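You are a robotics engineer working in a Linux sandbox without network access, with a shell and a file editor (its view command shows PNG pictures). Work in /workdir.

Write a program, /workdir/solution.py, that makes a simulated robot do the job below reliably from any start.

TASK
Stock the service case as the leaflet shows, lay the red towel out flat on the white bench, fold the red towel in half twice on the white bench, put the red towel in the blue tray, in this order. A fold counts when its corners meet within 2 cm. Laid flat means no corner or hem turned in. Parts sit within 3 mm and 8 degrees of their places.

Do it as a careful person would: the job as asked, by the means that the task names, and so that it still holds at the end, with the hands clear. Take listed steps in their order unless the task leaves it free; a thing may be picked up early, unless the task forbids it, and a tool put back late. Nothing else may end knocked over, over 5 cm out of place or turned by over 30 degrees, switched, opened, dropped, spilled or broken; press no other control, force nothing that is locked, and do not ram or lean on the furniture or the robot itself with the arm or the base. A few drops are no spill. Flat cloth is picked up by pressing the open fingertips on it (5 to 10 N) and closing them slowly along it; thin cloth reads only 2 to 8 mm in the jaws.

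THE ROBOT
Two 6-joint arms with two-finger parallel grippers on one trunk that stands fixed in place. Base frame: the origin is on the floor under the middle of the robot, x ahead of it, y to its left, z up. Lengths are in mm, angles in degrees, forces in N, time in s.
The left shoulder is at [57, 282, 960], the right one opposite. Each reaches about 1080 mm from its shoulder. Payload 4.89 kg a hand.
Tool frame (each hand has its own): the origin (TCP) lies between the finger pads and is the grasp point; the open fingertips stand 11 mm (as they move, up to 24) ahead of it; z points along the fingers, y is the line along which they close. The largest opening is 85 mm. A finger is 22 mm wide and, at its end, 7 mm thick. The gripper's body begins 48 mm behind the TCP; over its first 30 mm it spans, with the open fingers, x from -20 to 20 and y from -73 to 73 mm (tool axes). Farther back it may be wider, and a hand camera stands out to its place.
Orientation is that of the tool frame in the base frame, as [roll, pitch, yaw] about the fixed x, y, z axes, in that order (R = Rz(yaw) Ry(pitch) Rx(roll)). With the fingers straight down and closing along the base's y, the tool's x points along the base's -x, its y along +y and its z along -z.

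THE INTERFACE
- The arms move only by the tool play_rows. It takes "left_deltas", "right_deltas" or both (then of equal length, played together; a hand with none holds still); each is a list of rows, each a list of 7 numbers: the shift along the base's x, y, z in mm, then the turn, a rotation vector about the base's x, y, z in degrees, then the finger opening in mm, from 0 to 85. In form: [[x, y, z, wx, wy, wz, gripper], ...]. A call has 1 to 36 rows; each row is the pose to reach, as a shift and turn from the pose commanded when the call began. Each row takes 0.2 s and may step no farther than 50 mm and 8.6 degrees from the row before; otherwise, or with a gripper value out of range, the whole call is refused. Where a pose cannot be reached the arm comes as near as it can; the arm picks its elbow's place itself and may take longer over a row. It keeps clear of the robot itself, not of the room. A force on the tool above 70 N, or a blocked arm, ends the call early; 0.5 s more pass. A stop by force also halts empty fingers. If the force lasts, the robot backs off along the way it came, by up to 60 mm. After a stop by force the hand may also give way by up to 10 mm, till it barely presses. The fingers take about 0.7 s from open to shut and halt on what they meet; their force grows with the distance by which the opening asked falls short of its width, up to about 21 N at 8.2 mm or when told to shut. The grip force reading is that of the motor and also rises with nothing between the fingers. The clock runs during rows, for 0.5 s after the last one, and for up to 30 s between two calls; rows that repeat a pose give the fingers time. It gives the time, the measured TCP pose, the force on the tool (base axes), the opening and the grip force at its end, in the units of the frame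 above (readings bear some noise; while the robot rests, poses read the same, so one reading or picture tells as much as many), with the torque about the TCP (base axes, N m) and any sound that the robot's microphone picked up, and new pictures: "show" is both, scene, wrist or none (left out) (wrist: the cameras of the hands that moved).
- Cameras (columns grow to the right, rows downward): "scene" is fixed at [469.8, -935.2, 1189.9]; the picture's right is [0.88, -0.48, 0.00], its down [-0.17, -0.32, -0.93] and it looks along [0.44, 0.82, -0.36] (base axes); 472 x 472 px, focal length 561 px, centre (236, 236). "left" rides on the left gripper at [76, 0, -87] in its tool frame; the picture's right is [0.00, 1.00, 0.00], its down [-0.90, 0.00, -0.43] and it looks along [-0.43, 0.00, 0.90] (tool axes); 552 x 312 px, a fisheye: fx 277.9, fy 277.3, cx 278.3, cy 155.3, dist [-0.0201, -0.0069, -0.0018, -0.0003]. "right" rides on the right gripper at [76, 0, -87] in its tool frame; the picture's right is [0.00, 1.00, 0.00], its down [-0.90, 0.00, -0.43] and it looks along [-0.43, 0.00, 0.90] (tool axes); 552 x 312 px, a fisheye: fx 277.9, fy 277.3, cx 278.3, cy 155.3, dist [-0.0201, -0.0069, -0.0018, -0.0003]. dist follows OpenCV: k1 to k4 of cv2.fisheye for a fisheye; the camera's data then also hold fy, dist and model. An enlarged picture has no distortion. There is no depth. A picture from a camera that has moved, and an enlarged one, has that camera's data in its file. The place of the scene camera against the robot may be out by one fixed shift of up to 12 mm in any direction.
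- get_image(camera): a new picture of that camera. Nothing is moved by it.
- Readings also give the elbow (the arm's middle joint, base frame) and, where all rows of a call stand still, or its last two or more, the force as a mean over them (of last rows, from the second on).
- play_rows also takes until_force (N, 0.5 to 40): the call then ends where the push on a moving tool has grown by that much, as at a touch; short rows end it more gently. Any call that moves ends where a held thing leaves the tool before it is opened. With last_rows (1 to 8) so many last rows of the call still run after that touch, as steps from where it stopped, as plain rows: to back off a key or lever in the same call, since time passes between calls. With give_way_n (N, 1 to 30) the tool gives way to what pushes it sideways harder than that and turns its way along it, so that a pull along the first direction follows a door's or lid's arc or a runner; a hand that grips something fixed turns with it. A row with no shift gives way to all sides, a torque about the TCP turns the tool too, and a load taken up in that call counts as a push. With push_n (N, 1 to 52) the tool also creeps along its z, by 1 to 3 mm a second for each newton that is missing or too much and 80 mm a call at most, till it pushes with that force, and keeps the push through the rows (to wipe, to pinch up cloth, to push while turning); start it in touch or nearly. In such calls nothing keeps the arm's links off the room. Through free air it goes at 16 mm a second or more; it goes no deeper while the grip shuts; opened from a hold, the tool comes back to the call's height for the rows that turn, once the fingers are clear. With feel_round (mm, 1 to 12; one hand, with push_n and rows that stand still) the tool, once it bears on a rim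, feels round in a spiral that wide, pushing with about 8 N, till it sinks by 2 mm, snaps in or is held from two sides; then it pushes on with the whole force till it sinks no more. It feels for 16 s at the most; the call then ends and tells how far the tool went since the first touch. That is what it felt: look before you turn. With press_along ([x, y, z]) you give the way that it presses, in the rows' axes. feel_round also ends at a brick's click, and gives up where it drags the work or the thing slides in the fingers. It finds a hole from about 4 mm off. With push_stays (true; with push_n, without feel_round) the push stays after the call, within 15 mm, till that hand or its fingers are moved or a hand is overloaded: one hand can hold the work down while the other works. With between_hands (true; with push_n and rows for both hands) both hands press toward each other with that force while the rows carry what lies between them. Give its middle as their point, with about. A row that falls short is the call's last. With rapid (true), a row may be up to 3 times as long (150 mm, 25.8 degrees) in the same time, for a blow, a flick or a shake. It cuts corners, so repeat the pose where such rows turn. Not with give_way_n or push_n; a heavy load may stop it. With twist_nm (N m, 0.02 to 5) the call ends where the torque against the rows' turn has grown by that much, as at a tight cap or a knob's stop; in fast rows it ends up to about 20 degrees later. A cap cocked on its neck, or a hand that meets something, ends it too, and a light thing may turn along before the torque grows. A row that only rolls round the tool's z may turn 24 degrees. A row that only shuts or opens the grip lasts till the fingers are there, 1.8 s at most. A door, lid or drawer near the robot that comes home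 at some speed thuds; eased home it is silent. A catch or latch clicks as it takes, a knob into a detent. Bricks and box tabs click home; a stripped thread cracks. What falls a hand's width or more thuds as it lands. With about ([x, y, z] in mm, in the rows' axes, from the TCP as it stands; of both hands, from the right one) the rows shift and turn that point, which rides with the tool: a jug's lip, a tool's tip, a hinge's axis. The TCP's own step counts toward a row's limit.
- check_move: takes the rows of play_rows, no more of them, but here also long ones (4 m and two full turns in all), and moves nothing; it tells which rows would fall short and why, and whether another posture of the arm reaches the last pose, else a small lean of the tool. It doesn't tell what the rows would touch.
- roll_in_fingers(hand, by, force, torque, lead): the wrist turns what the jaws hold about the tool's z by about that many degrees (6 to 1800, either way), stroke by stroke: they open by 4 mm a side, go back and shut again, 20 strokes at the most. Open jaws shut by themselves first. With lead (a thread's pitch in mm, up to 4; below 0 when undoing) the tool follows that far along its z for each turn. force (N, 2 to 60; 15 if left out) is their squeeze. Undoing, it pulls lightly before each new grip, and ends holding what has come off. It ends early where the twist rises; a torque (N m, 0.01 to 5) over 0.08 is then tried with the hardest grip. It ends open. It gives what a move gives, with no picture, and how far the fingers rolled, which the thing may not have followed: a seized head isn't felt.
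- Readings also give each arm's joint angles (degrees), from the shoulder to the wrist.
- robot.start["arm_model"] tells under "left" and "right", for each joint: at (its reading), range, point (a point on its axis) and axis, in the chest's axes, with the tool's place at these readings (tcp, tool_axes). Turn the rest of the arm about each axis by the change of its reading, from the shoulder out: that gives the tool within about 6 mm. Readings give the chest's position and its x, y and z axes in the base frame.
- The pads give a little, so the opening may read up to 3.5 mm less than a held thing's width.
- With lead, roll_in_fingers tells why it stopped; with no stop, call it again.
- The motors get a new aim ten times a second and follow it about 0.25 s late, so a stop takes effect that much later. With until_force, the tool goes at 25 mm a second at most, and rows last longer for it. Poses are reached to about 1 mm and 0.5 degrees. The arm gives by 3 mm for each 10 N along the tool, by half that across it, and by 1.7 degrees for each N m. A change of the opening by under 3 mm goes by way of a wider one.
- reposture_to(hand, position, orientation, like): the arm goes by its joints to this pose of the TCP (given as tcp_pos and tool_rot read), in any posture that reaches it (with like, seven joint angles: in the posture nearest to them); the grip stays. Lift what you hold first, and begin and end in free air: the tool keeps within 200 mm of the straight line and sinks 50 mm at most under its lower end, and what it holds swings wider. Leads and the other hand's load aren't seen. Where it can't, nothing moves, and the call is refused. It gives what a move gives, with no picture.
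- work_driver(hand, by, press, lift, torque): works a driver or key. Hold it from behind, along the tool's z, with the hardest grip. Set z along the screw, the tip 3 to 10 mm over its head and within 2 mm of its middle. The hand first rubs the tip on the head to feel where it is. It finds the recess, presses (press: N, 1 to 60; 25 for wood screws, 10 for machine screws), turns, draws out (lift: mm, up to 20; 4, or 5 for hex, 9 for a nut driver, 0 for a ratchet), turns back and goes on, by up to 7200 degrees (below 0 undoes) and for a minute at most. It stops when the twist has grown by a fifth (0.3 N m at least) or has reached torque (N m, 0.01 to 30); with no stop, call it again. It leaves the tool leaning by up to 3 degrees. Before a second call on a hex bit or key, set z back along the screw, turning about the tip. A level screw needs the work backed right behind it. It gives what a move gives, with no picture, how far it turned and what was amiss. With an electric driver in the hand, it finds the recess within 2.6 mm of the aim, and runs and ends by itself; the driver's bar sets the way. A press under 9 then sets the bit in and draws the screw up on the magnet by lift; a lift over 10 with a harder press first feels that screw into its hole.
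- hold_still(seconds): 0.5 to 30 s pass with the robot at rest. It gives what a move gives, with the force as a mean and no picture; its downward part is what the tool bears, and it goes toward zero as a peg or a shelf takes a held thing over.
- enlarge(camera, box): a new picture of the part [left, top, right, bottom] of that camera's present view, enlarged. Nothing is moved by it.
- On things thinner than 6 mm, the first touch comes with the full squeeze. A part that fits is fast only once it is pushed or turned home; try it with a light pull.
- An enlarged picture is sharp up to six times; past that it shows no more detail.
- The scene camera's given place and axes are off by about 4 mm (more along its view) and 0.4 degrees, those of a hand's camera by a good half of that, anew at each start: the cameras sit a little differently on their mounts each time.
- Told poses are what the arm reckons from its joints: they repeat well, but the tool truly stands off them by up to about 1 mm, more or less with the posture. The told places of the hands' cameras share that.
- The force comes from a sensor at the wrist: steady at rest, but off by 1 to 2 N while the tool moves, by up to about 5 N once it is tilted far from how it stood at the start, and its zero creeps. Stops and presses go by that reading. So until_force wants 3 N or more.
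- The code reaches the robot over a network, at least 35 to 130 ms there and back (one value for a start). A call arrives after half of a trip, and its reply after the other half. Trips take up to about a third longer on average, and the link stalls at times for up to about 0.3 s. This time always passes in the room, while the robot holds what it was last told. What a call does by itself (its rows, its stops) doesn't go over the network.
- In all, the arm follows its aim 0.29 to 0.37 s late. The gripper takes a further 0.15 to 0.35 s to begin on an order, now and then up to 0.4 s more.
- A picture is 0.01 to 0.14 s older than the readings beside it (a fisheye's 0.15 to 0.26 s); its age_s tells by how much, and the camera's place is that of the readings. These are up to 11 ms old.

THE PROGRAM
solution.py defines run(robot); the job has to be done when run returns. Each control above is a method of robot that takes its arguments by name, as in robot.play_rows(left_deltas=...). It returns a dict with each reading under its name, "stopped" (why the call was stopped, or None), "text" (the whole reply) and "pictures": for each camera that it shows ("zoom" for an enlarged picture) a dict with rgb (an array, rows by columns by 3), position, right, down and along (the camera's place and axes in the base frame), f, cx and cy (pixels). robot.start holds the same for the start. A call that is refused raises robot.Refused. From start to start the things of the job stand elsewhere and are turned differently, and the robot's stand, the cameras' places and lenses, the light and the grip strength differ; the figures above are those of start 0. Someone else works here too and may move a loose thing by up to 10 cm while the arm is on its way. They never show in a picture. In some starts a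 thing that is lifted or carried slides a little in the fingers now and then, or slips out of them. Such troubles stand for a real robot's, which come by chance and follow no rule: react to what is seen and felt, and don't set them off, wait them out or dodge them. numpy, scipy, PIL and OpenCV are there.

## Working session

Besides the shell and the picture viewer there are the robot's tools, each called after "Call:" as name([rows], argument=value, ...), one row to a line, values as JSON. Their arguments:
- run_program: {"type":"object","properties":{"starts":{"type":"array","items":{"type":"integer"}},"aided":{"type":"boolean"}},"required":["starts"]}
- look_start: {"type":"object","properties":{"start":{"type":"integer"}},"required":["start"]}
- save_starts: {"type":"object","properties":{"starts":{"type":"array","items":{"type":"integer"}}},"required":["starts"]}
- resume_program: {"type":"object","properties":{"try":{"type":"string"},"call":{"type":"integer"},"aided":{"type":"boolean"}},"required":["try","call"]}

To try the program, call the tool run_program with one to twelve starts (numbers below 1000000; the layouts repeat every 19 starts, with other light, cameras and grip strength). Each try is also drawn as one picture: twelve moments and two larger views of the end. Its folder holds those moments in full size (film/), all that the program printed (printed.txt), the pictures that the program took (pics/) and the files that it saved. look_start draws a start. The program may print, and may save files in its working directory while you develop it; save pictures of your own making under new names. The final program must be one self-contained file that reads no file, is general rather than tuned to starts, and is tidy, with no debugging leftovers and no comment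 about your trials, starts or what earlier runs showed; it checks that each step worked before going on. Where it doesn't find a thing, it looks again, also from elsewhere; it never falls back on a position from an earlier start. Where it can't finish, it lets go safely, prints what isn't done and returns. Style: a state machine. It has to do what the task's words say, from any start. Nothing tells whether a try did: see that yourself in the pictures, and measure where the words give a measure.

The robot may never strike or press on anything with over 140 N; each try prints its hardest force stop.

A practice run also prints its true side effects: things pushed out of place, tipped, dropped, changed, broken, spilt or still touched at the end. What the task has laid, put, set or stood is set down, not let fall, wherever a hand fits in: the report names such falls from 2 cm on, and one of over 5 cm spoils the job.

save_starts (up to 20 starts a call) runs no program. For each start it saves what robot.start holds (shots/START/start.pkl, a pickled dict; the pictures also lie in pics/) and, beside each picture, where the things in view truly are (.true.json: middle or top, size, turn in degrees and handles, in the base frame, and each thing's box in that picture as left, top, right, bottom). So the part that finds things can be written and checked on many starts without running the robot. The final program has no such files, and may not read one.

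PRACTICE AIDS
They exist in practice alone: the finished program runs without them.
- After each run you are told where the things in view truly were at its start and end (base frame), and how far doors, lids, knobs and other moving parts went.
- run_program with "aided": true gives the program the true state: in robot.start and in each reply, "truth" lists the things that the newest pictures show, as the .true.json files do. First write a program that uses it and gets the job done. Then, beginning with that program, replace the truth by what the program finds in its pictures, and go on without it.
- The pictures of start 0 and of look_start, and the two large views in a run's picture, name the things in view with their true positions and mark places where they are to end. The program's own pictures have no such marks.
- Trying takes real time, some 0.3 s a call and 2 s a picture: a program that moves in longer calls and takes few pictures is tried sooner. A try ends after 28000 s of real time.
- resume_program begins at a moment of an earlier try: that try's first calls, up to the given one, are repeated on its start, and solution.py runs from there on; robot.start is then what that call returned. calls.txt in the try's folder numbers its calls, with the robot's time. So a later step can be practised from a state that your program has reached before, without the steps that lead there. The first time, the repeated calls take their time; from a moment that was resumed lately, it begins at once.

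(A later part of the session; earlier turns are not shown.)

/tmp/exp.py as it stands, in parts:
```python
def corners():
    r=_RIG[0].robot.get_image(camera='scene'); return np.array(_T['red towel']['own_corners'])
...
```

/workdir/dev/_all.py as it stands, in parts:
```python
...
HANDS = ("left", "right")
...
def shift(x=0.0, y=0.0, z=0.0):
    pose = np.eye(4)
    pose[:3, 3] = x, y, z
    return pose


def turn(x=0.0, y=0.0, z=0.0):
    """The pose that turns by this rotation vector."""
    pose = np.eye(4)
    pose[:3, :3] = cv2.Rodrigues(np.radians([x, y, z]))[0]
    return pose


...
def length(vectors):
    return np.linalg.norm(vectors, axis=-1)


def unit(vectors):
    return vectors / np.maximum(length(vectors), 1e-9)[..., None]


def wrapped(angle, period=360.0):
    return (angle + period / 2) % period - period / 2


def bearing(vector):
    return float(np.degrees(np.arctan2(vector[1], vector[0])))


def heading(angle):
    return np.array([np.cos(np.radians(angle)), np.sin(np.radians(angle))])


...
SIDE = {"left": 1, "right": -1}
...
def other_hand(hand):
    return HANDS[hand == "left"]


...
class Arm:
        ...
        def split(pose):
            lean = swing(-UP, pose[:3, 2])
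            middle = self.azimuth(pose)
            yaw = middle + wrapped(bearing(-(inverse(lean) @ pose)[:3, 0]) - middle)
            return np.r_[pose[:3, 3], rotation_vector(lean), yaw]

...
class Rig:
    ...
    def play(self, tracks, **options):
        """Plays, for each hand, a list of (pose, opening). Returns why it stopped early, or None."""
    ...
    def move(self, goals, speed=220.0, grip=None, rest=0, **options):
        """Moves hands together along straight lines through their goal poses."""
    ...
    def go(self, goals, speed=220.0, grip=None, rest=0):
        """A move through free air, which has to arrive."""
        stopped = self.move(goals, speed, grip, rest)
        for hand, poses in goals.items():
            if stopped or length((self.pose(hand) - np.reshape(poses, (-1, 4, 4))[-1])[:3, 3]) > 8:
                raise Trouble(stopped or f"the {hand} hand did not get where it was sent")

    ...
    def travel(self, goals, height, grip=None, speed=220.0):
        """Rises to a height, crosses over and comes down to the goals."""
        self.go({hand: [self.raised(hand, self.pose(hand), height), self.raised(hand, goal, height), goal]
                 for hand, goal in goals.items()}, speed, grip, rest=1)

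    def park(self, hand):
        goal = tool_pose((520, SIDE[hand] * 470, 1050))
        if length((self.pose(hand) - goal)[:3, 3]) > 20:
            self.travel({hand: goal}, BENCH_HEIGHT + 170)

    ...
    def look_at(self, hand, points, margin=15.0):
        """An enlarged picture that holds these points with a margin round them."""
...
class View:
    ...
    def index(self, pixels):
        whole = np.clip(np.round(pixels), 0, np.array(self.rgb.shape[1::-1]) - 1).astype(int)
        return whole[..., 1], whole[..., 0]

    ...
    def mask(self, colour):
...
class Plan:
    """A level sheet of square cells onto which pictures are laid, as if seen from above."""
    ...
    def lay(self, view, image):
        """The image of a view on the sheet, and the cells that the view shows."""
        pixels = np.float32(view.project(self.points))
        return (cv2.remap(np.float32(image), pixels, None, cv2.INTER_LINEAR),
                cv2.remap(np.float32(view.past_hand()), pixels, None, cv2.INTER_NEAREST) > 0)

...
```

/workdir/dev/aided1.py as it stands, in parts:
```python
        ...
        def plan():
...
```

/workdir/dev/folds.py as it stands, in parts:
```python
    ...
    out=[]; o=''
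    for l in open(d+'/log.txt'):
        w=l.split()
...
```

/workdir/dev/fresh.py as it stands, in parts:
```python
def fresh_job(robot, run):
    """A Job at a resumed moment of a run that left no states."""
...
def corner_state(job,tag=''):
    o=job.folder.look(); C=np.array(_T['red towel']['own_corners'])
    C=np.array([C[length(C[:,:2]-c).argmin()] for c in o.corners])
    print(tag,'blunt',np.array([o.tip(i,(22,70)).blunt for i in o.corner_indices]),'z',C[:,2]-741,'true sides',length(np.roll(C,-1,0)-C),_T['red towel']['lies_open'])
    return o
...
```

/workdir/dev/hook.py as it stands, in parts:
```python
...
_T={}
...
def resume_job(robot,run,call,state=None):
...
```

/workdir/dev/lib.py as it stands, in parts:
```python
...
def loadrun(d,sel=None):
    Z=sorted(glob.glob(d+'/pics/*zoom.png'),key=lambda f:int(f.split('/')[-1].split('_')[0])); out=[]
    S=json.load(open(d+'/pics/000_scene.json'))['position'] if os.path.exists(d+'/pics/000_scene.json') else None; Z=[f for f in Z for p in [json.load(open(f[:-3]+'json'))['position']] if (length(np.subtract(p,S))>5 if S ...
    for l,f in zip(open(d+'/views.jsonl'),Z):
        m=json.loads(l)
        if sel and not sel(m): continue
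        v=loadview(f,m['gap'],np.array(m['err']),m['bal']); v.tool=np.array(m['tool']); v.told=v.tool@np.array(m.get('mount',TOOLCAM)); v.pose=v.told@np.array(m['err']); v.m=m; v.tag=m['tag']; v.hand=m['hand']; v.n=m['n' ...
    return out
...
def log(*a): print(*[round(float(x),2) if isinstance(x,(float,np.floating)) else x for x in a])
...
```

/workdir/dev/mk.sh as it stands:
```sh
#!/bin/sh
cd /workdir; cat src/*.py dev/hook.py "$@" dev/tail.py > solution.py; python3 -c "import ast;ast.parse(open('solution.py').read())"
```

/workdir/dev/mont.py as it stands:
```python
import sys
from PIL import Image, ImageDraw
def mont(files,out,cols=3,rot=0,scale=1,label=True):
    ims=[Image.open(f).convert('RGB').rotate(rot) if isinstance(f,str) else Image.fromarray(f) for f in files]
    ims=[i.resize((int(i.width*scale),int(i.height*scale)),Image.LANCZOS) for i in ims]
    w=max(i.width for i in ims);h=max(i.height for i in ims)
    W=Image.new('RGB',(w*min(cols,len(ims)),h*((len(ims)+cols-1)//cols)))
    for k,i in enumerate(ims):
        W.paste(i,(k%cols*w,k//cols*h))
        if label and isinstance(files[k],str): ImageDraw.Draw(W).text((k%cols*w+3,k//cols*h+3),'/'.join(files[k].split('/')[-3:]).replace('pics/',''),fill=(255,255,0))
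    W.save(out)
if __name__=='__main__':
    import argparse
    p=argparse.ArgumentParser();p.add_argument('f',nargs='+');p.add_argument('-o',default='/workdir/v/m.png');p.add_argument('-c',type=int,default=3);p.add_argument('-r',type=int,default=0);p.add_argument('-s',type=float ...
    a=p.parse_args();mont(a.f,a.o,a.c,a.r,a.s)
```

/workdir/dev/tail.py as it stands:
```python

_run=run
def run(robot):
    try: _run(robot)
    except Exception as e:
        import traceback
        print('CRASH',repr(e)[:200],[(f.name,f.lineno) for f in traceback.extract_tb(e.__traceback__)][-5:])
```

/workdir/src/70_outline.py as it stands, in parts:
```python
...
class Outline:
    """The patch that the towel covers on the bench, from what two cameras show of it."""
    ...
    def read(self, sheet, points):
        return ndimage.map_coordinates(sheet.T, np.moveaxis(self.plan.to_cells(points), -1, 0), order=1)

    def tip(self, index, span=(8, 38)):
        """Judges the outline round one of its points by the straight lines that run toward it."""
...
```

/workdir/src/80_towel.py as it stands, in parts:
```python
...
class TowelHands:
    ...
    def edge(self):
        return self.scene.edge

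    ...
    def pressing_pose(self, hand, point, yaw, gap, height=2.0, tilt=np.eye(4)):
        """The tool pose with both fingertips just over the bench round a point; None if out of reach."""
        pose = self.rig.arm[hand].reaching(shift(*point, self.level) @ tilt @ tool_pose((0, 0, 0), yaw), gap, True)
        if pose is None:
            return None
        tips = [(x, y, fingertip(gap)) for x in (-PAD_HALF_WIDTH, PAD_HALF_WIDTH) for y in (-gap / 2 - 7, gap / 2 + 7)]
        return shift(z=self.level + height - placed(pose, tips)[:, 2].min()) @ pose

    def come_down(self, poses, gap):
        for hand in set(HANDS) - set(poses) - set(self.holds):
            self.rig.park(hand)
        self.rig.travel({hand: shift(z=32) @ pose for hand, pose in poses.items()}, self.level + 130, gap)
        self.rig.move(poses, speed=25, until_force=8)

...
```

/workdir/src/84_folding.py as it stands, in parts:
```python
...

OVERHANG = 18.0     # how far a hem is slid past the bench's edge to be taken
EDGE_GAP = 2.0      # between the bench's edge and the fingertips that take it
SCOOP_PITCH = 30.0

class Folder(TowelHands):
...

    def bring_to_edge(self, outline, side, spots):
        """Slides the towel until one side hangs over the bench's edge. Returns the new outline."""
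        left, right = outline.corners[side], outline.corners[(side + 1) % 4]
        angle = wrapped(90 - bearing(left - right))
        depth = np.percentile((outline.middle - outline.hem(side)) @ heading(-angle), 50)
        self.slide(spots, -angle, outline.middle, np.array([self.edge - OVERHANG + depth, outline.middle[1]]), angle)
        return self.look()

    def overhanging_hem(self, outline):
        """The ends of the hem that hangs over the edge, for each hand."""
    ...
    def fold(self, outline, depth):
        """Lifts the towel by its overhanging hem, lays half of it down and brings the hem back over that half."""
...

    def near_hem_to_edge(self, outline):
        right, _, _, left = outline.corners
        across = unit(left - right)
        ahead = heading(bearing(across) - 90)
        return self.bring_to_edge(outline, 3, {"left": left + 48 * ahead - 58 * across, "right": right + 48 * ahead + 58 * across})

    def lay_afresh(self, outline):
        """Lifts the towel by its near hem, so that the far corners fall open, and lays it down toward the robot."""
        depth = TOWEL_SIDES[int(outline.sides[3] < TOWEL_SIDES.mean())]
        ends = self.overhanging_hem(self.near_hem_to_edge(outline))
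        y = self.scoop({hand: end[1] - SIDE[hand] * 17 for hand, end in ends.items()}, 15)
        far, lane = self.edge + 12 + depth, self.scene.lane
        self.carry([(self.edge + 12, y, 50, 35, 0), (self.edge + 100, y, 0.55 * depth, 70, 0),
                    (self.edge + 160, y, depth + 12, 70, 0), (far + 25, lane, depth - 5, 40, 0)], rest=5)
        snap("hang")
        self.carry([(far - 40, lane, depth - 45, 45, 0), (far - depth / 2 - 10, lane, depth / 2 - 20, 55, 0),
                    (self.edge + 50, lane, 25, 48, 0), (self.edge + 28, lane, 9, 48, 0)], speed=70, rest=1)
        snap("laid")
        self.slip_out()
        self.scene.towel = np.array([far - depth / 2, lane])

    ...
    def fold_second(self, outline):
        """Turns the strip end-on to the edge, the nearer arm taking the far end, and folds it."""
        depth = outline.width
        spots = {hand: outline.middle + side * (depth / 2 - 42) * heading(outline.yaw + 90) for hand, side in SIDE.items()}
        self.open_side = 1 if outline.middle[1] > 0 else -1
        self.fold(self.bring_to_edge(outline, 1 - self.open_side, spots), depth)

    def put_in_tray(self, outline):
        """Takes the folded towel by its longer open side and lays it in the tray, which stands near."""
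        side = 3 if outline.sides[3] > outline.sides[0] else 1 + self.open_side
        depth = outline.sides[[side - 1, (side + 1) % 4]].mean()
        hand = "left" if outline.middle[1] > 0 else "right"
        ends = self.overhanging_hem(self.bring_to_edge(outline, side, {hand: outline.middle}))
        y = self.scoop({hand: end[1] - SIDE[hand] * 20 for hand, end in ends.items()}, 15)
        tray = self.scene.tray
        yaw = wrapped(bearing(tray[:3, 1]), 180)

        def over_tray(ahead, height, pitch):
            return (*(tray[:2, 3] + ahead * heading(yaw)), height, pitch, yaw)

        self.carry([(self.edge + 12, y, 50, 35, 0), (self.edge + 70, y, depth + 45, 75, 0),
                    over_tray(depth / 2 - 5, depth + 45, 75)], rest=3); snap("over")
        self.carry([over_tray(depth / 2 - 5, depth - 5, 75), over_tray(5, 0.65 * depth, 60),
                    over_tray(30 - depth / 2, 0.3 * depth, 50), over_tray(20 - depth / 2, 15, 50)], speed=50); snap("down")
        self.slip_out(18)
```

Call:
resume_program(try="045_start107", call=461, aided=true)

```text
start 107: the program ran to its end; ended at 827 s after 36 calls; force stops 0; side effects: none; picture: runs/049_start107/film.png
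truly, at the start (base frame, mm): service case middle [957.0, -478.0, 756.0], turned -85.0 degrees; belt carton middle [924.0, -320.0, 775.0], turned -69.0 degrees; rod oil bottle middle [809.0, -532.0, 778.0], turned -21.0 degrees; swab tube middle [815.0, -240.0, 781.0], turned -80.0 degrees; spare feed motor middle [919.0, -624.0, 769.0], turned 142.0 degrees; grease pot middle [800.0, -446.0, 758.0], turned 163.0 degrees; fuse carton middle [796.0, -189.0, 760.0], turned 20.0 degrees; flanged idler middle [653.0, -220.0, 749.0], turned 30.0 degrees; idler spring middle [645.0, -370.0, 761.0], turned 107.0 degrees; small tape roll middle [709.0, -404.0, 749.0], turned -169.0 degrees; red towel middle [746.0, 271.0, 759.0], its own corners [[718.0, 309.0, 742.0], [683.0, 166.0, 741.0], [751.0, 178.0, 763.0], [823.0, 382.0, 741.0]], 28% lying open; white bench top [945.0, -100.0, 740.0], turned -90.0 degrees; blue tray top [1062.0, 197.0, 744.0], turned -109.0 degrees; spring stand middle [655.0, -525.0, 749.0], turned 0.0 degrees
truly, at the end (base frame, mm): service case middle [957.0, -478.0, 756.0], turned -85.0 degrees; belt carton middle [998.0, -410.0, 780.0], turned -86.0 degrees; rod oil bottle middle [1003.0, -473.0, 783.0], turned -25.0 degrees; swab tube middle [1009.0, -538.0, 786.0], turned -87.0 degrees; spare feed motor middle [952.0, -413.0, 774.0], turned 152.0 degrees; grease pot middle [957.0, -478.0, 763.0], turned 95.0 degrees; fuse carton middle [961.0, -542.0, 765.0], turned 95.0 degrees; flanged idler middle [904.0, -417.0, 766.0], turned 34.0 degrees; idler spring middle [909.0, -481.0, 766.0], turned 99.0 degrees; small tape roll middle [916.0, -545.0, 766.0], turned -164.0 degrees; red towel middle [757.0, 30.0, 741.0], its own corners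 [[906.0, -143.0, 741.0], [886.0, 188.0, 741.0], [609.0, 207.0, 741.0], [611.0, -150.0, 743.0]], 99% lying open; white bench top [945.0, -100.0, 740.0], turned -90.0 degrees; blue tray top [1099.0, 197.0, 744.0], turned -90.0 degrees
start blunt [ 1.1  2.7 18.5  2. ] z [2. 0. 0. 0.] true sides [295.1 334.4 280.5 357. ] 0.99
(20, 90, (14.0, 40.0)) blunt [ 0.9  3.3 16.8  2.6] z [2. 0. 0. 0.] true sides [295.1 336.5 278.4 357. ] 0.99
(20, 0, (0.0, 0.0), 20, 6) blunt [ 1.4  2.1 15.4  1.9] z [2. 0. 0. 0.] true sides [295.1 333.5 279.5 357. ] 0.99
(20, 90, (20.0, 20.0), 20, 6) blunt [ 0.6  2.9 13.3  2.8] z [2. 0. 0. 0.] true sides [295.1 331.6 277.7 357. ] 0.99
```

```bash
cd /workdir && python3 dev/mont.py $(ls runs/049*/pics/*zoom.png | sort -V | tail -15 | awk 'NR%5>=1 && NR%5<=3') -c 3 -s 0.6
```

```text
(no output)
```

View /workdir/v/m.png

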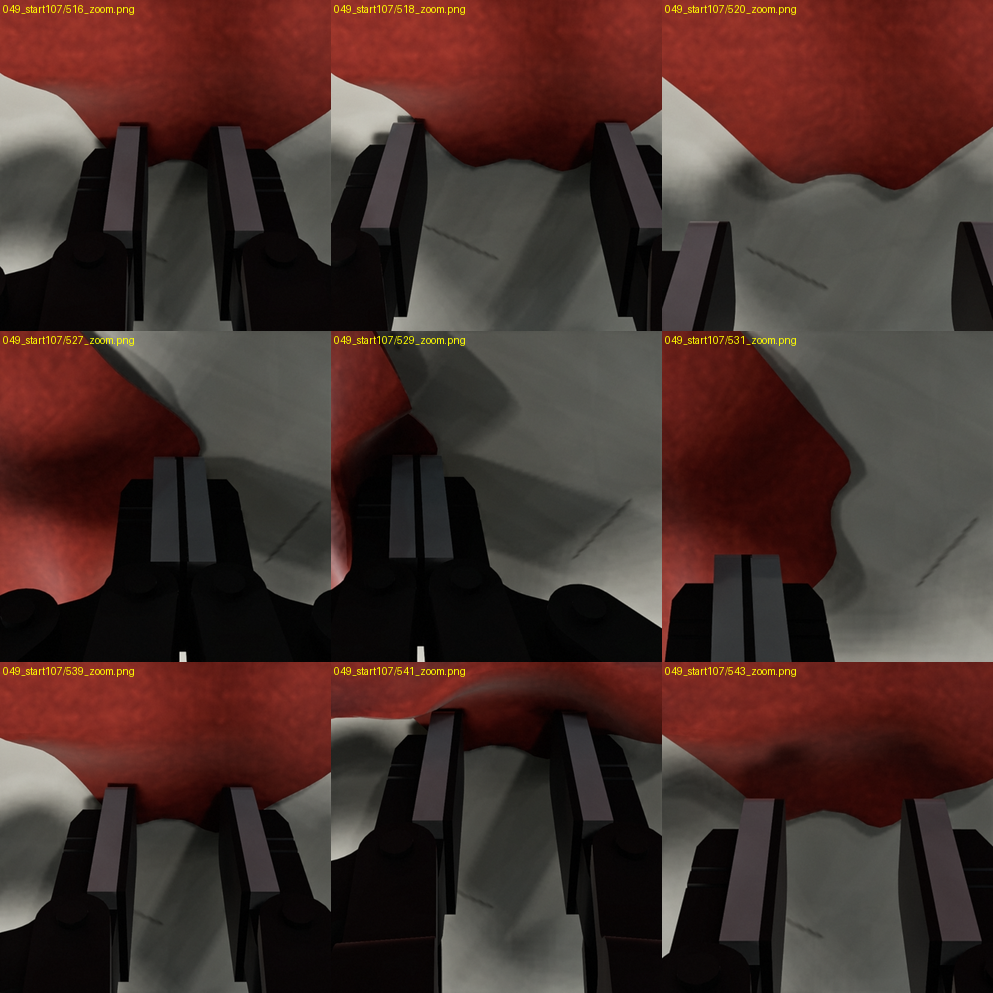

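```bash
cd /workdir && cat > dev/t15.py <<'EOF'
exec(open('/workdir/dev/lib.py').read())
import ast
ims=[]
for d in sorted(sum((glob.glob('runs/%s*'%r) for r in sys.argv[1:]),[])):
    for l in open(d+'/log.txt'):
        w=l.split()
        if w[2]=='flat' and "'[[" in l:
            C=np.array(ast.literal_eval(l.split("'")[1]),float); n=int(w[1][1:])
            best=None
            for a,b in ((353,296),(296,353)):
                for s in (1,-1):
                    M=np.array([(0,0),(a,0),(a,s*b),(0,s*b)],float)
                    for drop in range(4):
                        k=[i for i in range(4) if i!=drop]; m=M[k]-M[k].mean(0); c=C[k,:2]-C[k,:2].mean(0)
                        th=np.arctan2((m[:,0]*c[:,1]-m[:,1]*c[:,0]).sum(),(m*c).sum()); R=turn(z=np.degrees(th))[:2,:2]
                        I=(M-M[k].mean(0))@R.T+C[k,:2].mean(0); e=length(I-C[:,:2])
                        if best is None or e[k].sum()<best[0]: best=e[k].sum(),e,I
            print(d[5:],np.int_(best[1]),C[:,2]-741,w[4])
            V=loadrun(d,lambda m:m['n'] in(n-2,n-1))
            for i in np.argsort(-C[:,0])[:2]:
                v=V[int(C[i,1]>C[:,1].mean())]; p=Plan(C[i],40.,742,.5); im=np.uint8(np.clip(p.lay(v,v.rgb)[0]*1.2,0,255)); cv2.putText(im,d[5:8]+' '+d[14:]+' z%d'%(C[i,2]-741),(2,12),0,.4,(0,0,255)); ims.append(im)
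mont(ims,'v/m.png',8)
EOF
python3 dev/t15.py 043 044
```

```text
043_start10 [4 2 2 1] [8. 4. 0. 3.] 0.99)
043_start11 [0 2 5 1] [3. 1. 0. 2.] 1.0)
043_start12 [1 4 0 0] [6. 0. 1. 0.] 0.99)
043_start14 [1 2 1 6] [0. 3. 0. 3.] 1.0)
043_start3 [1 3 0 1] [2. 7. 2. 5.] 1.0)
043_start7 [ 0  2  1 16] [9. 6. 0. 8.] 1.0)
044_start13 [9 0 0 0] [0. 0. 0. 0.] 0.99)
044_start16 [ 1  1  0 13] [ 3.  3.  1. 15.] 1.0)
044_start17 [4 0 0 1] [2. 2. 4. 7.] 0.99)
044_start18 [0 0 0 2] [3. 1. 0. 3.] 1.0)
044_start4 [1 1 0 3] [0. 4. 0. 3.] 1.0)
044_start9 [ 1  1  2 11] [0. 1. 0. 9.] 0.99)
```

View /workdir/v/m.png

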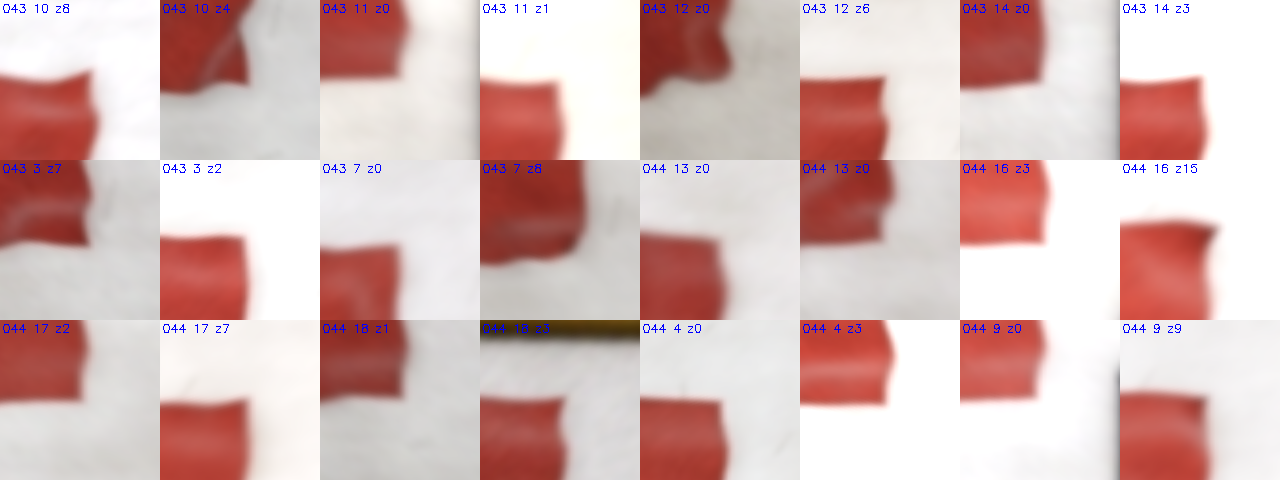

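```bash
cd /workdir && for r in 044_start16 044_start9 043_start7; do grep -m1 "STATE check_towel" runs/$r/log.txt; grep -E "twist|STATE" runs/$r/log.txt | sed -n '/make_room/,/check_towel/p' | awk '{printf "%s:%s %s %s; ",$1,$3=="STATE"?"":$3,$4,$3=="STATE"?"":$5}'; echo; done
cat > dev/e12.py <<'EOF'
def iron(job,o,k,start,end,h,force):
    f,rig=job.folder,job.rig; hand='left' if k>=2 else 'right'
    d=heading(o.yaw+45+90*k); P=o.points; a,b=heading(o.yaw+90*k+180),heading(o.yaw+90*k+270)
    near=P[length(P-o.corners[k])<90]; c=a*(near@a).max()+b*(near@b).max()
    def pose(s,h): return f.pressing_pose(hand,c+s*d,wrapped(bearing(d)+90,180),0.,h)
    rig.park(other_hand(hand)); rig.travel({hand:pose(start,22)},870,0.); rig.look_at(hand,np.append(c+20*d,745),35)
    rig.move({hand:[pose(start,h),pose(end,h)]},speed=25,until_force=6)
    rig.play({hand:[(rig.pose(hand),0.)]*10},push_n=force); rig.look_at(hand,np.append(c+20*d,745),35)
    rig.go({hand:[shift(z=30)@rig.pose(hand),pose(start,30)]},speed=60,rest=2); rig.look_at(hand,np.append(c+20*d,745),35)
def run(robot):
    job,state=resume_job(robot,RUN,CALL); f=job.folder; rig=job.rig
    o=corner_state(job,'start')
    for k in (1,2):
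        iron(job,o,k,45,12,4,10); o=corner_state(job,k)
EOF
c=$(grep -m1 "STATE check_towel" runs/044_start16/log.txt | awk '{print $NF}'); echo "RUN,CALL='044_start16',$c" > /tmp/x.py; dev/mk.sh dev/fresh.py dev/e12.py /tmp/x.py
```

```text
554.4 v128 STATE check_towel call 354
352.6: make_room ; 360.4: spread_towel ; 383.2:twist left 135; 383.2: take_far_corner ; 434.3:twist right -135; 450.7: take_next_corner ; 477.7:twist left 135; 487.4: open_towel ; 502.8: spread_towel ; 506.5: smooth_towel ; 554.4: check_towel ; 
549.1 v128 STATE check_towel call 357
352.6: make_room ; 375.9: spread_towel ; 399.1:twist left 135; 399.1: take_far_corner ; 431.1:twist right -135; 446.2: take_next_corner ; 472.3:twist left 135; 483.9: open_towel ; 498.7: spread_towel ; 502.4: smooth_towel ; 549.1: check_towel ; 
62.0: make_room ; 84.9: spread_towel ; 108.8:twist left 135; 108.8: take_far_corner ; 114.1: drop_towel ; 117.7: spread_towel ; 138.4:twist left 45; 138.4: take_far_corner ; 185.7:twist right -45; 202.7: take_far_corner ; 253.9:twist left 45; 273.2: take_far_corner ; 328.2:twist right -135; 345.4: take_far_corner ; 416.4:twist left 135; 435.8: take_next_corner ; 465.5:twist right -45; 475.7: open_towel ; 491.0: spread_towel ; 495.7: smooth_towel ; 
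```

Call:
resume_program(try="044_start16", call=354, aided=true)

```text
start 16: the program ran to its end; ended at 599 s after 25 calls; force stops 0; side effects: none; picture: runs/050_start16/film.png
truly, at the start (base frame, mm): service case middle [923.0, -286.0, 756.0], turned -83.0 degrees; belt carton middle [708.0, -219.0, 775.0], turned 175.0 degrees; rod oil bottle middle [791.0, -100.0, 778.0], turned -31.0 degrees; swab tube middle [786.0, -208.0, 781.0], turned -82.0 degrees; spare feed motor middle [716.0, -395.0, 769.0], turned 15.0 degrees; grease pot middle [626.0, -232.0, 758.0], turned -100.0 degrees; fuse carton middle [689.0, -34.0, 760.0], turned 87.0 degrees; flanged idler middle [745.0, -332.0, 749.0], turned -168.0 degrees; idler spring middle [679.0, -319.0, 761.0], turned 150.0 degrees; small tape roll middle [676.0, -469.0, 749.0], turned -177.0 degrees; red towel middle [728.0, 368.0, 759.0], its own corners [[705.0, 397.0, 741.0], [667.0, 264.0, 741.0], [725.0, 264.0, 766.0], [825.0, 468.0, 741.0]], 29% lying open; white bench top [945.0, 50.0, 740.0], turned -90.0 degrees; blue tray top [1088.0, 272.0, 744.0], turned -67.0 degrees; spring stand middle [655.0, -375.0, 749.0], turned 0.0 degrees
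truly, at the end (base frame, mm): service case middle [923.0, -287.0, 756.0], turned -83.0 degrees; belt carton middle [961.0, -217.0, 780.0], turned 97.0 degrees; rod oil bottle middle [970.0, -281.0, 783.0], turned -72.0 degrees; swab tube middle [979.0, -344.0, 786.0], turned -88.0 degrees; spare feed motor middle [916.0, -224.0, 774.0], turned 38.0 degrees; grease pot middle [923.0, -287.0, 763.0], turned -83.0 degrees; fuse carton middle [931.0, -350.0, 765.0], turned 97.0 degrees; flanged idler middle [869.0, -229.0, 766.0], turned -163.0 degrees; idler spring middle [877.0, -292.0, 766.0], turned 145.0 degrees; small tape roll middle [885.0, -356.0, 766.0], turned -170.0 degrees; red towel middle [811.0, 8.0, 741.0], its own corners [[989.0, 153.0, 744.0], [633.0, 157.0, 744.0], [633.0, -139.0, 742.0], [985.0, -129.0, 756.0]], 100% lying open; white bench top [945.0, 50.0, 740.0], turned -90.0 degrees; blue tray top [1088.0, 272.0, 744.0], turned -67.0 degrees
start blunt [1.7 4.6 9.  0.3] z [ 1. 15.  3.  3.] true sides [352.4 282.3 356.  296. ] 1.0
1 blunt [0.7 2.7 7.6 0.5] z [ 1. 15.  3.  3.] true sides [352.4 282.3 355.  296. ] 1.0
2 blunt [0.8 1.3 5.  0.6] z [ 1. 15.  3.  3.] true sides [352.4 282.3 356.  296. ] 1.0
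```

```bash
cd /workdir && python3 dev/mont.py $(ls runs/050*/pics/*zoom.png | sort -V | tail -10 | awk 'NR%5>=1 && NR%5<=3') -c 3 -s 0.6
```

```text
(no output)
```

View /workdir/v/m.png

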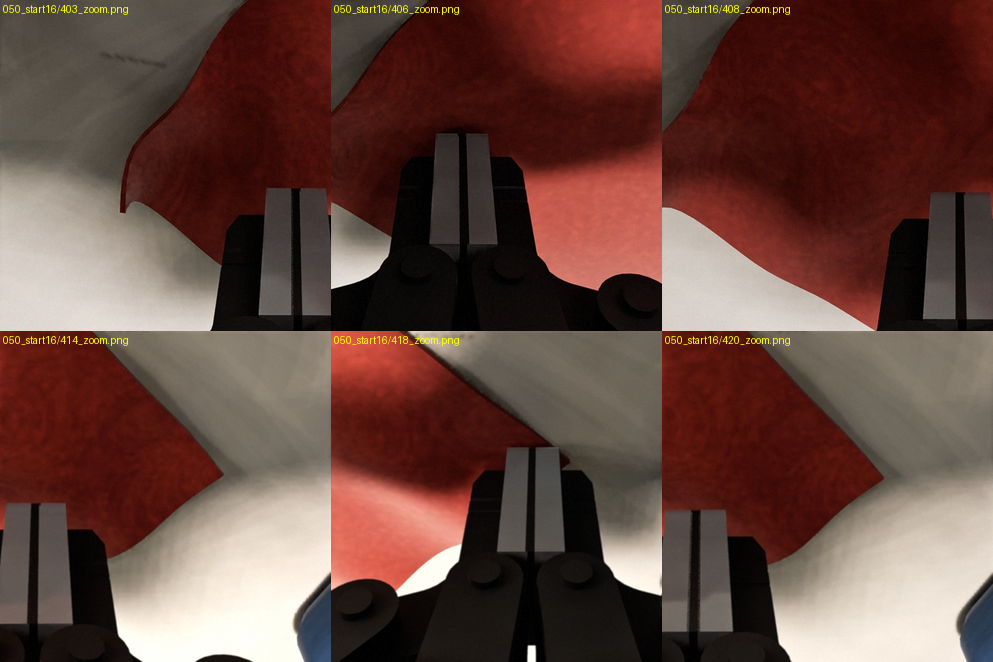

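```bash
cd /workdir && cat > dev/e12.py <<'EOF'
def iron(job,o,k,start,wide,tilt,force):
    f,rig=job.folder,job.rig; hand='left' if k>=2 else 'right'
    d=heading(o.yaw+45+90*k); P=o.points; a,b=heading(o.yaw+90*k+180),heading(o.yaw+90*k+270)
    near=P[length(P-o.corners[k])<90]; c=a*(near@a).max()+b*(near@b).max()
    def pose(s,h): return f.pressing_pose(hand,c+s*d,wrapped(bearing(d)+90,180),0.,h,turn(*(tilt*heading(bearing(d)+90))))
    f.come_down({hand:pose(start,2)},0.); rig.look_at(hand,np.append(c+20*d,745),35)
    gaps=[0.]*4+[*np.linspace(0,wide,10)]+[wide]*8
    rig.play({hand:[(shift(*(-d*g/2))@rig.pose(hand),g) for g in gaps]},push_n=force); rig.look_at(hand,np.append(c+20*d,745),35); print(_T['red towel']['own_corners'])
    rig.go({hand:[shift(z=30)@rig.pose(hand),pose(start,30)]},speed=60,rest=2); rig.look_at(hand,np.append(c+20*d,745),35)
def run(robot):
    job,state=resume_job(robot,RUN,CALL); f=job.folder; rig=job.rig
    o=corner_state(job,'start')
    for a in ((42,34,2,8),(42,42,0.5,20)):
        iron(job,o,1,*a); o=corner_state(job,a)
EOF
dev/mk.sh dev/fresh.py dev/e12.py /tmp/x.py
```

```text
(no output)
```

Call:
resume_program(try="044_start16", call=354, aided=true)

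```text
start 16: the program ran to its end; ended at 597 s after 21 calls; force stops 0; side effects: shop towel is still touched; picture: runs/051_start16/film.png
truly, at the start (base frame, mm): service case middle [923.0, -286.0, 756.0], turned -83.0 degrees; belt carton middle [708.0, -219.0, 775.0], turned 175.0 degrees; rod oil bottle middle [791.0, -100.0, 778.0], turned -31.0 degrees; swab tube middle [786.0, -208.0, 781.0], turned -82.0 degrees; spare feed motor middle [716.0, -395.0, 769.0], turned 15.0 degrees; grease pot middle [626.0, -232.0, 758.0], turned -100.0 degrees; fuse carton middle [689.0, -34.0, 760.0], turned 87.0 degrees; flanged idler middle [745.0, -332.0, 749.0], turned -168.0 degrees; idler spring middle [679.0, -319.0, 761.0], turned 150.0 degrees; small tape roll middle [676.0, -469.0, 749.0], turned -177.0 degrees; red towel middle [728.0, 368.0, 759.0], its own corners [[705.0, 397.0, 741.0], [667.0, 264.0, 741.0], [725.0, 264.0, 766.0], [825.0, 468.0, 741.0]], 29% lying open; white bench top [945.0, 50.0, 740.0], turned -90.0 degrees; blue tray top [1088.0, 272.0, 744.0], turned -67.0 degrees; spring stand middle [655.0, -375.0, 749.0], turned 0.0 degrees
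truly, at the end (base frame, mm): service case middle [923.0, -287.0, 756.0], turned -83.0 degrees; belt carton middle [961.0, -217.0, 780.0], turned 97.0 degrees; rod oil bottle middle [970.0, -281.0, 783.0], turned -72.0 degrees; swab tube middle [979.0, -344.0, 786.0], turned -88.0 degrees; spare feed motor middle [916.0, -224.0, 774.0], turned 38.0 degrees; grease pot middle [923.0, -287.0, 763.0], turned -83.0 degrees; fuse carton middle [931.0, -350.0, 765.0], turned 97.0 degrees; flanged idler middle [869.0, -229.0, 766.0], turned -163.0 degrees; idler spring middle [877.0, -292.0, 766.0], turned 145.0 degrees; small tape roll middle [885.0, -356.0, 766.0], turned -170.0 degrees; red towel middle [804.0, 16.0, 741.0], its own corners [[980.0, 163.0, 744.0], [624.0, 163.0, 744.0], [628.0, -133.0, 742.0], [974.0, -98.0, 759.0]], 98% lying open; white bench top [945.0, 50.0, 740.0], turned -90.0 degrees; blue tray top [1088.0, 272.0, 744.0], turned -67.0 degrees; case leaflet middle [1157.0, -322.0, 873.0], turned -94.0 degrees; blue tray middle [1088.0, 272.0, 755.0], turned -67.0 degrees; spring stand middle [655.0, -375.0, 749.0], turned 0.0 degrees
start blunt [2.  4.9 6.1 0.8] z [ 1. 15.  3.  3.] true sides [352.4 282.3 356.  296. ] 1.0
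[[966.0, 173.0, 744.0], [610.0, 176.0, 744.0], [613.0, -121.0, 742.0], [968.0, -118.0, 741.0]]
(42, 34, 2, 8) blunt [0.5 1.2 7.9 0.5] z [ 1. 12.  3.  3.] true sides [353.3 285.1 356.  297. ] 1.0
[[980.0, 163.0, 744.0], [624.0, 163.0, 744.0], [628.0, -133.0, 742.0], [975.0, -121.0, 752.0]]
SHORT 596.6 ['stopped in row 5 (right hand): the held thing left the tool; the commanded pose is now the measured one'] stopped in row 5 (right hand): the held thing left the tool; the commanded pose is now the measured one
CRASH Trouble('stopped in row 5 (right hand): the held thing left the tool; the commanded pose is now the measured one') [('run', 2213), ('run', 2208), ('iron', 2203), ('go', 263)]
```

```bash
cd /workdir && python3 dev/mont.py $(ls runs/051*/pics/*zoom.png | sort -V | tail -10 | awk 'NR%5>=1 && NR%5<=3') -c 3 -s 0.6
```

```text
(no output)
```

View /workdir/v/m.png

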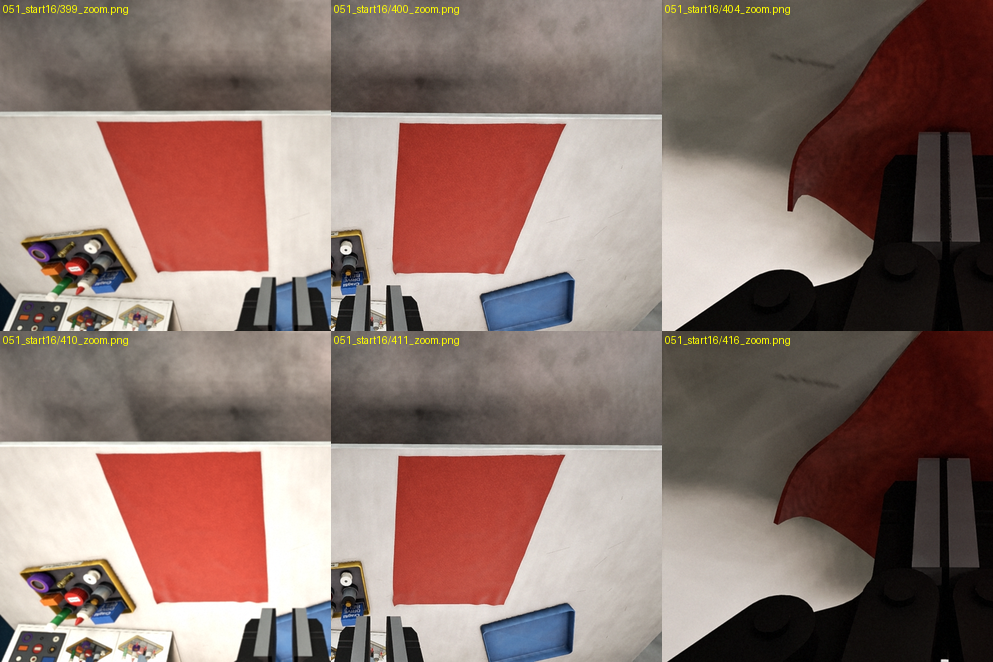

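```bash
cd /workdir && cat > dev/t16.py <<'EOF'
exec(open('/workdir/dev/lib.py').read())
log=lambda *a:None
def outline_of(V,y):
    middle=np.array([785,y,742]); plan=Plan(middle,np.array([250,300]),742,1.0); covers=[]
    for view in V:
        red,shown=plan.lay(view,view.mask("red")); covers.append(np.where(shown,red,np.nan))
    covers=np.nan_to_num(np.where(np.isnan(covers),covers[::-1],covers))>0.5
    return Outline(plan,covers,plan.lay(view,view.rgb[...,0])[0])
if __name__=='__main__':
  for d in sorted(sum((glob.glob('runs/%s*'%r) for r in sys.argv[1:]),[])):
    V=loadrun(d,lambda m:m['by'][0]=='look' and m['by'][1] in('check_towel','corner_state','check_flat','smooth_towel'))
    for a,b in zip(V[::2],V[1::2]):
        o=outline_of([a,b],(a.tool[1,3]+b.tool[1,3])/2)
        print(d[5:],np.int_(o.sides),*[np.int_(np.round([o.tip(i,s).blunt for i in o.corner_indices])) for s in ((22,70),(38,120),(45,135))])
EOF
python3 dev/t16.py 043 044 047 048 049 050 051
```

```text
043_start10 [294 343 291 353] [1 7 4 0] [0 1 8 0] [0 2 8 0]
043_start11 [350 285 351 292] [2 4 9 1] [2 4 3 1] [2 4 2 1]
043_start12 [292 342 291 348] [3 5 2 1] [2 2 9 1] [2 2 9 1]
043_start14 [353 287 351 292] [2 6 4 2] [1 0 3 1] [1 1 4 1]
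043_start3 [291 345 294 351] [1 4 4 1] [2 3 3 1] [3 2 4 1]
043_start7 [287 343 281 349] [ 5  0 12  2] [ 3  1 10  1] [ 4  0 10  1]
044_start13 [350 284 348 292] [2 9 9 2] [2 4 3 0] [2 3 2 1]
044_start13 [175 292 170 292] [1 1 2 1] [1 2 3 1] [1 2 3 1]
044_start13 [142 173 147 172] [3 2 3 4] [4 5 3 2] [4 5 3 2]
044_start16 [352 284 354 291] [2 5 7 1] [2 4 2 1] [2 4 1 1]
044_start16 [174 294 169 293] [3 2 0 4] [2 1 2 2] [2 2 2 2]
044_start16 [144 174 144 174] [0 4 4 3] [1 3 4 3] [1 2 4 3]
044_start17 [353 290 351 291] [2 4 6 2] [0 0 4 2] [1 1 3 3]
044_start17 [170 293 175 292] [3 2 3 2] [3 1 1 2] [3 1 1 2]
044_start17 [143 172 149 175] [0 2 4 3] [0 2 4 3] [1 3 5 3]
044_start18 [292 347 292 350] [2 5 5 2] [3 2 2 1] [2 1 2 1]
044_start18 [145 353 142 348] [1 0 1 1] [2 1 1 2] [2 1 2 2]
044_start18 [179 140 178 143] [1 2 4 3] [1 4 4 3] [0 4 5 2]
044_start4 [291 346 294 352] [1 6 6 2] [2 4 0 2] [2 3 1 2]
044_start4 [144 355 143 349] [4 2 0 3] [3 1 3 1] [3 1 2 1]
044_start4 [178 140 178 144] [0 4 4 5] [1 4 5 5] [2 4 5 5]
044_start9 [350 280 349 285] [2 7 9 3] [1 4 3 5] [1 2 3 5]
044_start9 [168 294 171 289] [2 2 0 2] [2 2 0 4] [2 2 0 4]
044_start9 [144 172 146 175] [0 1 5 5] [1 3 5 5] [1 2 5 5]
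047_start107 [291 343 281 352] [ 1  3 18  2] [ 2  3 17  2] [ 1  3 16  2]
048_start107 [290 344 280 352] [ 1  2 18  2] [ 1  3 18  2] [ 1  3 16  2]
048_start107 [291 344 278 352] [ 1  5 18  3] [ 1  4 16  3] [ 1  4 16  2]
048_start107 [289 346 277 352] [ 1  3 16  3] [ 1  4 18  2] [ 0  4 17  2]
048_start107 [289 344 280 352] [ 1  4 11  2] [ 1  4 14  2] [ 1  4 14  1]
049_start107 [290 344 280 352] [ 1  2 18  2] [ 1  3 18  2] [ 1  3 16  2]
049_start107 [290 344 277 352] [ 2  4 17  3] [ 1  4 19  2] [ 0  4 19  2]
049_start107 [290 344 275 353] [ 1  2 15  2] [ 2  3 21  3] [ 1  3 20  2]
049_start107 [289 341 274 352] [ 0  3 13  2] [ 1  3 21  2] [ 0  4 23  1]
050_start16 [352 285 353 291] [1 4 8 1] [1 3 2 1] [0 2 1 2]
050_start16 [354 287 353 292] [2 3 7 0] [1 1 2 2] [0 0 1 2]
050_start16 [353 287 353 291] [1 2 4 0] [0 1 7 1] [0 0 6 2]
051_start16 [354 283 353 291] [1 4 6 0] [1 4 1 1] [1 2 1 1]
051_start16 [353 289 353 292] [2 1 7 0] [1 2 2 1] [1 2 1 2]
```

```bash
cd /workdir && python3 - <<'EOF'
import re
p='src/84_folding.py'; s=open(p).read()
s=s.replace('''    def bring_to_edge(self, outline, side, spots):''','''    def bring_to_edge(self, outline, side, spots, overhang=OVERHANG):''')
s=s.replace('''np.array([self.edge - OVERHANG + depth, outline.middle[1]]), angle)''','''np.array([self.edge - overhang + depth, outline.middle[1]]), angle)''')
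old=s[s.index('    def near_hem_to_edge'):s.index('    def lay_afresh')]
new='''    def near_hem_to_edge(self, outline, overhang=OVERHANG):
        right, _, _, left = outline.corners
        across = unit(left - right)
        ahead = (overhang + 30) * heading(bearing(across) - 90)
        spots = {"left": left + ahead - 58 * across, "right": right + ahead + 58 * across}
        return self.bring_to_edge(outline, 3, spots, overhang)

    def side_hem_to_edge(self, outline, side, overhang=OVERHANG):
        """Turns the towel until its left (1) or right (-1) hem hangs over the edge."""
        spots = {hand: outline.middle + SIDE[hand] * (outline.width / 2 - 42) * heading(outline.yaw + 90) for hand in HANDS}
        return self.bring_to_edge(outline, 1 + side, spots, overhang)

    def comb(self, outline, corner):
        """Opens a turned-in corner: strokes it outward over the bench's edge, then draws it back across that edge."""
        rig, hand = self.rig, HANDS[corner < 2]
        if corner in (1, 2):
            outline = self.side_hem_to_edge(outline, SIDE[hand], COMB_OVERHANG)
        else:
            outline = self.near_hem_to_edge(outline, COMB_OVERHANG)
        yaw = 45 * SIDE[hand]
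        inward = heading(-yaw)
        pin = self.overhanging_hem(outline)[hand] + 62 * inward
        self.come_down({hand: self.pressing_pose(hand, pin, yaw, 0.0, tilt=turn(*2 * heading(90 - yaw)))}, 0.0)
        stroke = [(-inward * gap / 2, gap) for gap in [0] * 4 + [*np.linspace(0, 36, 10)] + [36] * 2]
        draw = [(stroke[-1][0] + (way, 0), 36) for way in np.linspace(0, COMB_OVERHANG + 10, 12)]
        rig.play({hand: [(shift(*way) @ rig.pose(hand), gap) for way, gap in stroke + draw]}, push_n=8)
        rig.go({hand: shift(z=40) @ rig.pose(hand)}, speed=100)

'''
s=s.replace(old,new)
old=s[s.index('        depth = outline.width\n'):s.index('    def put_in_tray')]
new='''        self.open_side = 1 if outline.middle[1] > 0 else -1
        self.fold(self.side_hem_to_edge(outline, -self.open_side), outline.width)

'''
s=s.replace(old,new)
s=s.replace('''OVERHANG = 18.0     # how far a hem is slid past the bench's edge to be taken
EDGE_GAP = 2.0      # between the bench's edge and the fingertips that take it''','''OVERHANG = 18.0         # how far a hem is slid past the bench's edge to be taken
COMB_OVERHANG = 30.0    # and to have a corner opened
EDGE_GAP = 2.0          # between the bench's edge and the fingertips that take a hem''')
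open(p,'w').write(s)
EOF
sed -i 's/o.tip(i,(22,70))/o.tip(i,(38,120))/' dev/fresh.py
cat > dev/e11.py <<'EOF'
def run(robot):
    job=fresh_job(robot,'045_start107'); f=job.folder; rig=job.rig
    o=corner_state(job,'start')
    play=rig.play
    def p(tracks,**k):
        if k.get('push_n')==8:
            (h,t),=tracks.items(); see=lambda:rig.look_at(h,rig.pose(h)[:3,3]-(0,0,22),45)
            see(); play({h:t[:16]},**k); see(); dz=shift(z=rig.pose(h)[2,3]-t[0][0][2,3]); play({h:[(dz@a,g) for a,g in t[16:]]},**k); see()
        else: return play(tracks,**k)
    rig.play=p
    f.comb(o,2); o=corner_state(job,'combed')
    f.lay_afresh(o); o=corner_state(job,'laid')
EOF
dev/mk.sh dev/fresh.py dev/e11.py
```

```text
(no output)
```

Call:
resume_program(try="045_start107", call=461, aided=true)

```text
start 107: the program ran to its end; ended at 867 s after 44 calls; force stops 0; side effects: none; picture: runs/052_start107/film.png
truly, at the start (base frame, mm): service case middle [957.0, -478.0, 756.0], turned -85.0 degrees; belt carton middle [924.0, -320.0, 775.0], turned -69.0 degrees; rod oil bottle middle [809.0, -532.0, 778.0], turned -21.0 degrees; swab tube middle [815.0, -240.0, 781.0], turned -80.0 degrees; spare feed motor middle [919.0, -624.0, 769.0], turned 142.0 degrees; grease pot middle [800.0, -446.0, 758.0], turned 163.0 degrees; fuse carton middle [796.0, -189.0, 760.0], turned 20.0 degrees; flanged idler middle [653.0, -220.0, 749.0], turned 30.0 degrees; idler spring middle [645.0, -370.0, 761.0], turned 107.0 degrees; small tape roll middle [709.0, -404.0, 749.0], turned -169.0 degrees; red towel middle [746.0, 271.0, 759.0], its own corners [[718.0, 309.0, 742.0], [683.0, 166.0, 741.0], [751.0, 178.0, 763.0], [823.0, 382.0, 741.0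]], 28% lying open; white bench top [945.0, -100.0, 740.0], turned -90.0 degrees; blue tray top [1062.0, 197.0, 744.0], turned -109.0 degrees; spring stand middle [655.0, -525.0, 749.0], turned 0.0 degrees
truly, at the end (base frame, mm): service case middle [957.0, -478.0, 756.0], turned -85.0 degrees; belt carton middle [998.0, -410.0, 780.0], turned -86.0 degrees; rod oil bottle middle [1003.0, -473.0, 783.0], turned -25.0 degrees; swab tube middle [1009.0, -538.0, 786.0], turned -87.0 degrees; spare feed motor middle [952.0, -413.0, 774.0], turned 152.0 degrees; grease pot middle [957.0, -478.0, 763.0], turned 95.0 degrees; fuse carton middle [961.0, -542.0, 765.0], turned 95.0 degrees; flanged idler middle [904.0, -417.0, 766.0], turned 34.0 degrees; idler spring middle [909.0, -481.0, 766.0], turned 99.0 degrees; small tape roll middle [916.0, -545.0, 766.0], turned -164.0 degrees; red towel middle [778.0, 24.0, 741.0], its own corners [[961.0, 163.0, 742.0], [609.0, 174.0, 741.0], [595.0, -113.0, 745.0], [949.0, -134.0, 741.0]], 100% lying open; white bench top [945.0, -100.0, 740.0], turned -90.0 degrees; blue tray top [1099.0, 197.0, 744.0], turned -90.0 degrees
start blunt [ 1.6  2.6 17.5  1.9] z [2. 0. 0. 0.] true sides [295.1 334.4 280.5 357. ] 0.99
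combed blunt [ 9.   0.3  6.  19.9] z [-27.   2.   0. -17.] true sides [343.3 294.1 327.5 285.3] 0.96
laid blunt [2.2 2.2 1.5 4.2] z [4. 0. 1. 0.] true sides [354.6 297.2 352.2 287.4] 1.0
```

```bash
cd /workdir && python3 dev/mont.py $(ls runs/052*/pics/*zoom.png | sort -V | tail -13 | sed -n '1p;3,6p;12p') -c 3 -s 0.7 -r 180
```

```text
(no output)
```

View /workdir/v/m.png

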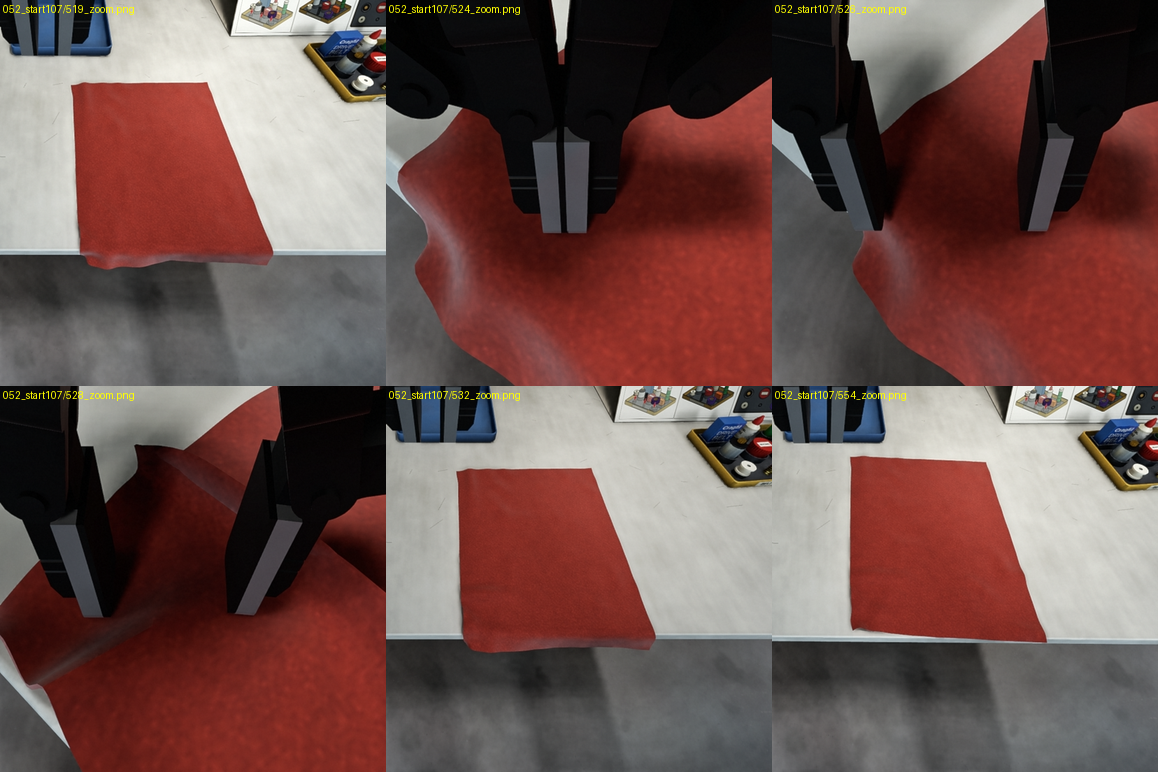

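```bash
cd /workdir && cat > dev/e11.py <<'EOF'
def run(robot):
    job=fresh_job(robot,'045_start107'); f=job.folder; rig=job.rig
    o=corner_state(job,'start')
    f.side_hem_to_edge(o,1,-10); o=corner_state(job,'turned')
    f.lay_afresh(o); o=corner_state(job,'laid')
EOF
dev/mk.sh dev/fresh.py dev/e11.py
```

```text
(no output)
```

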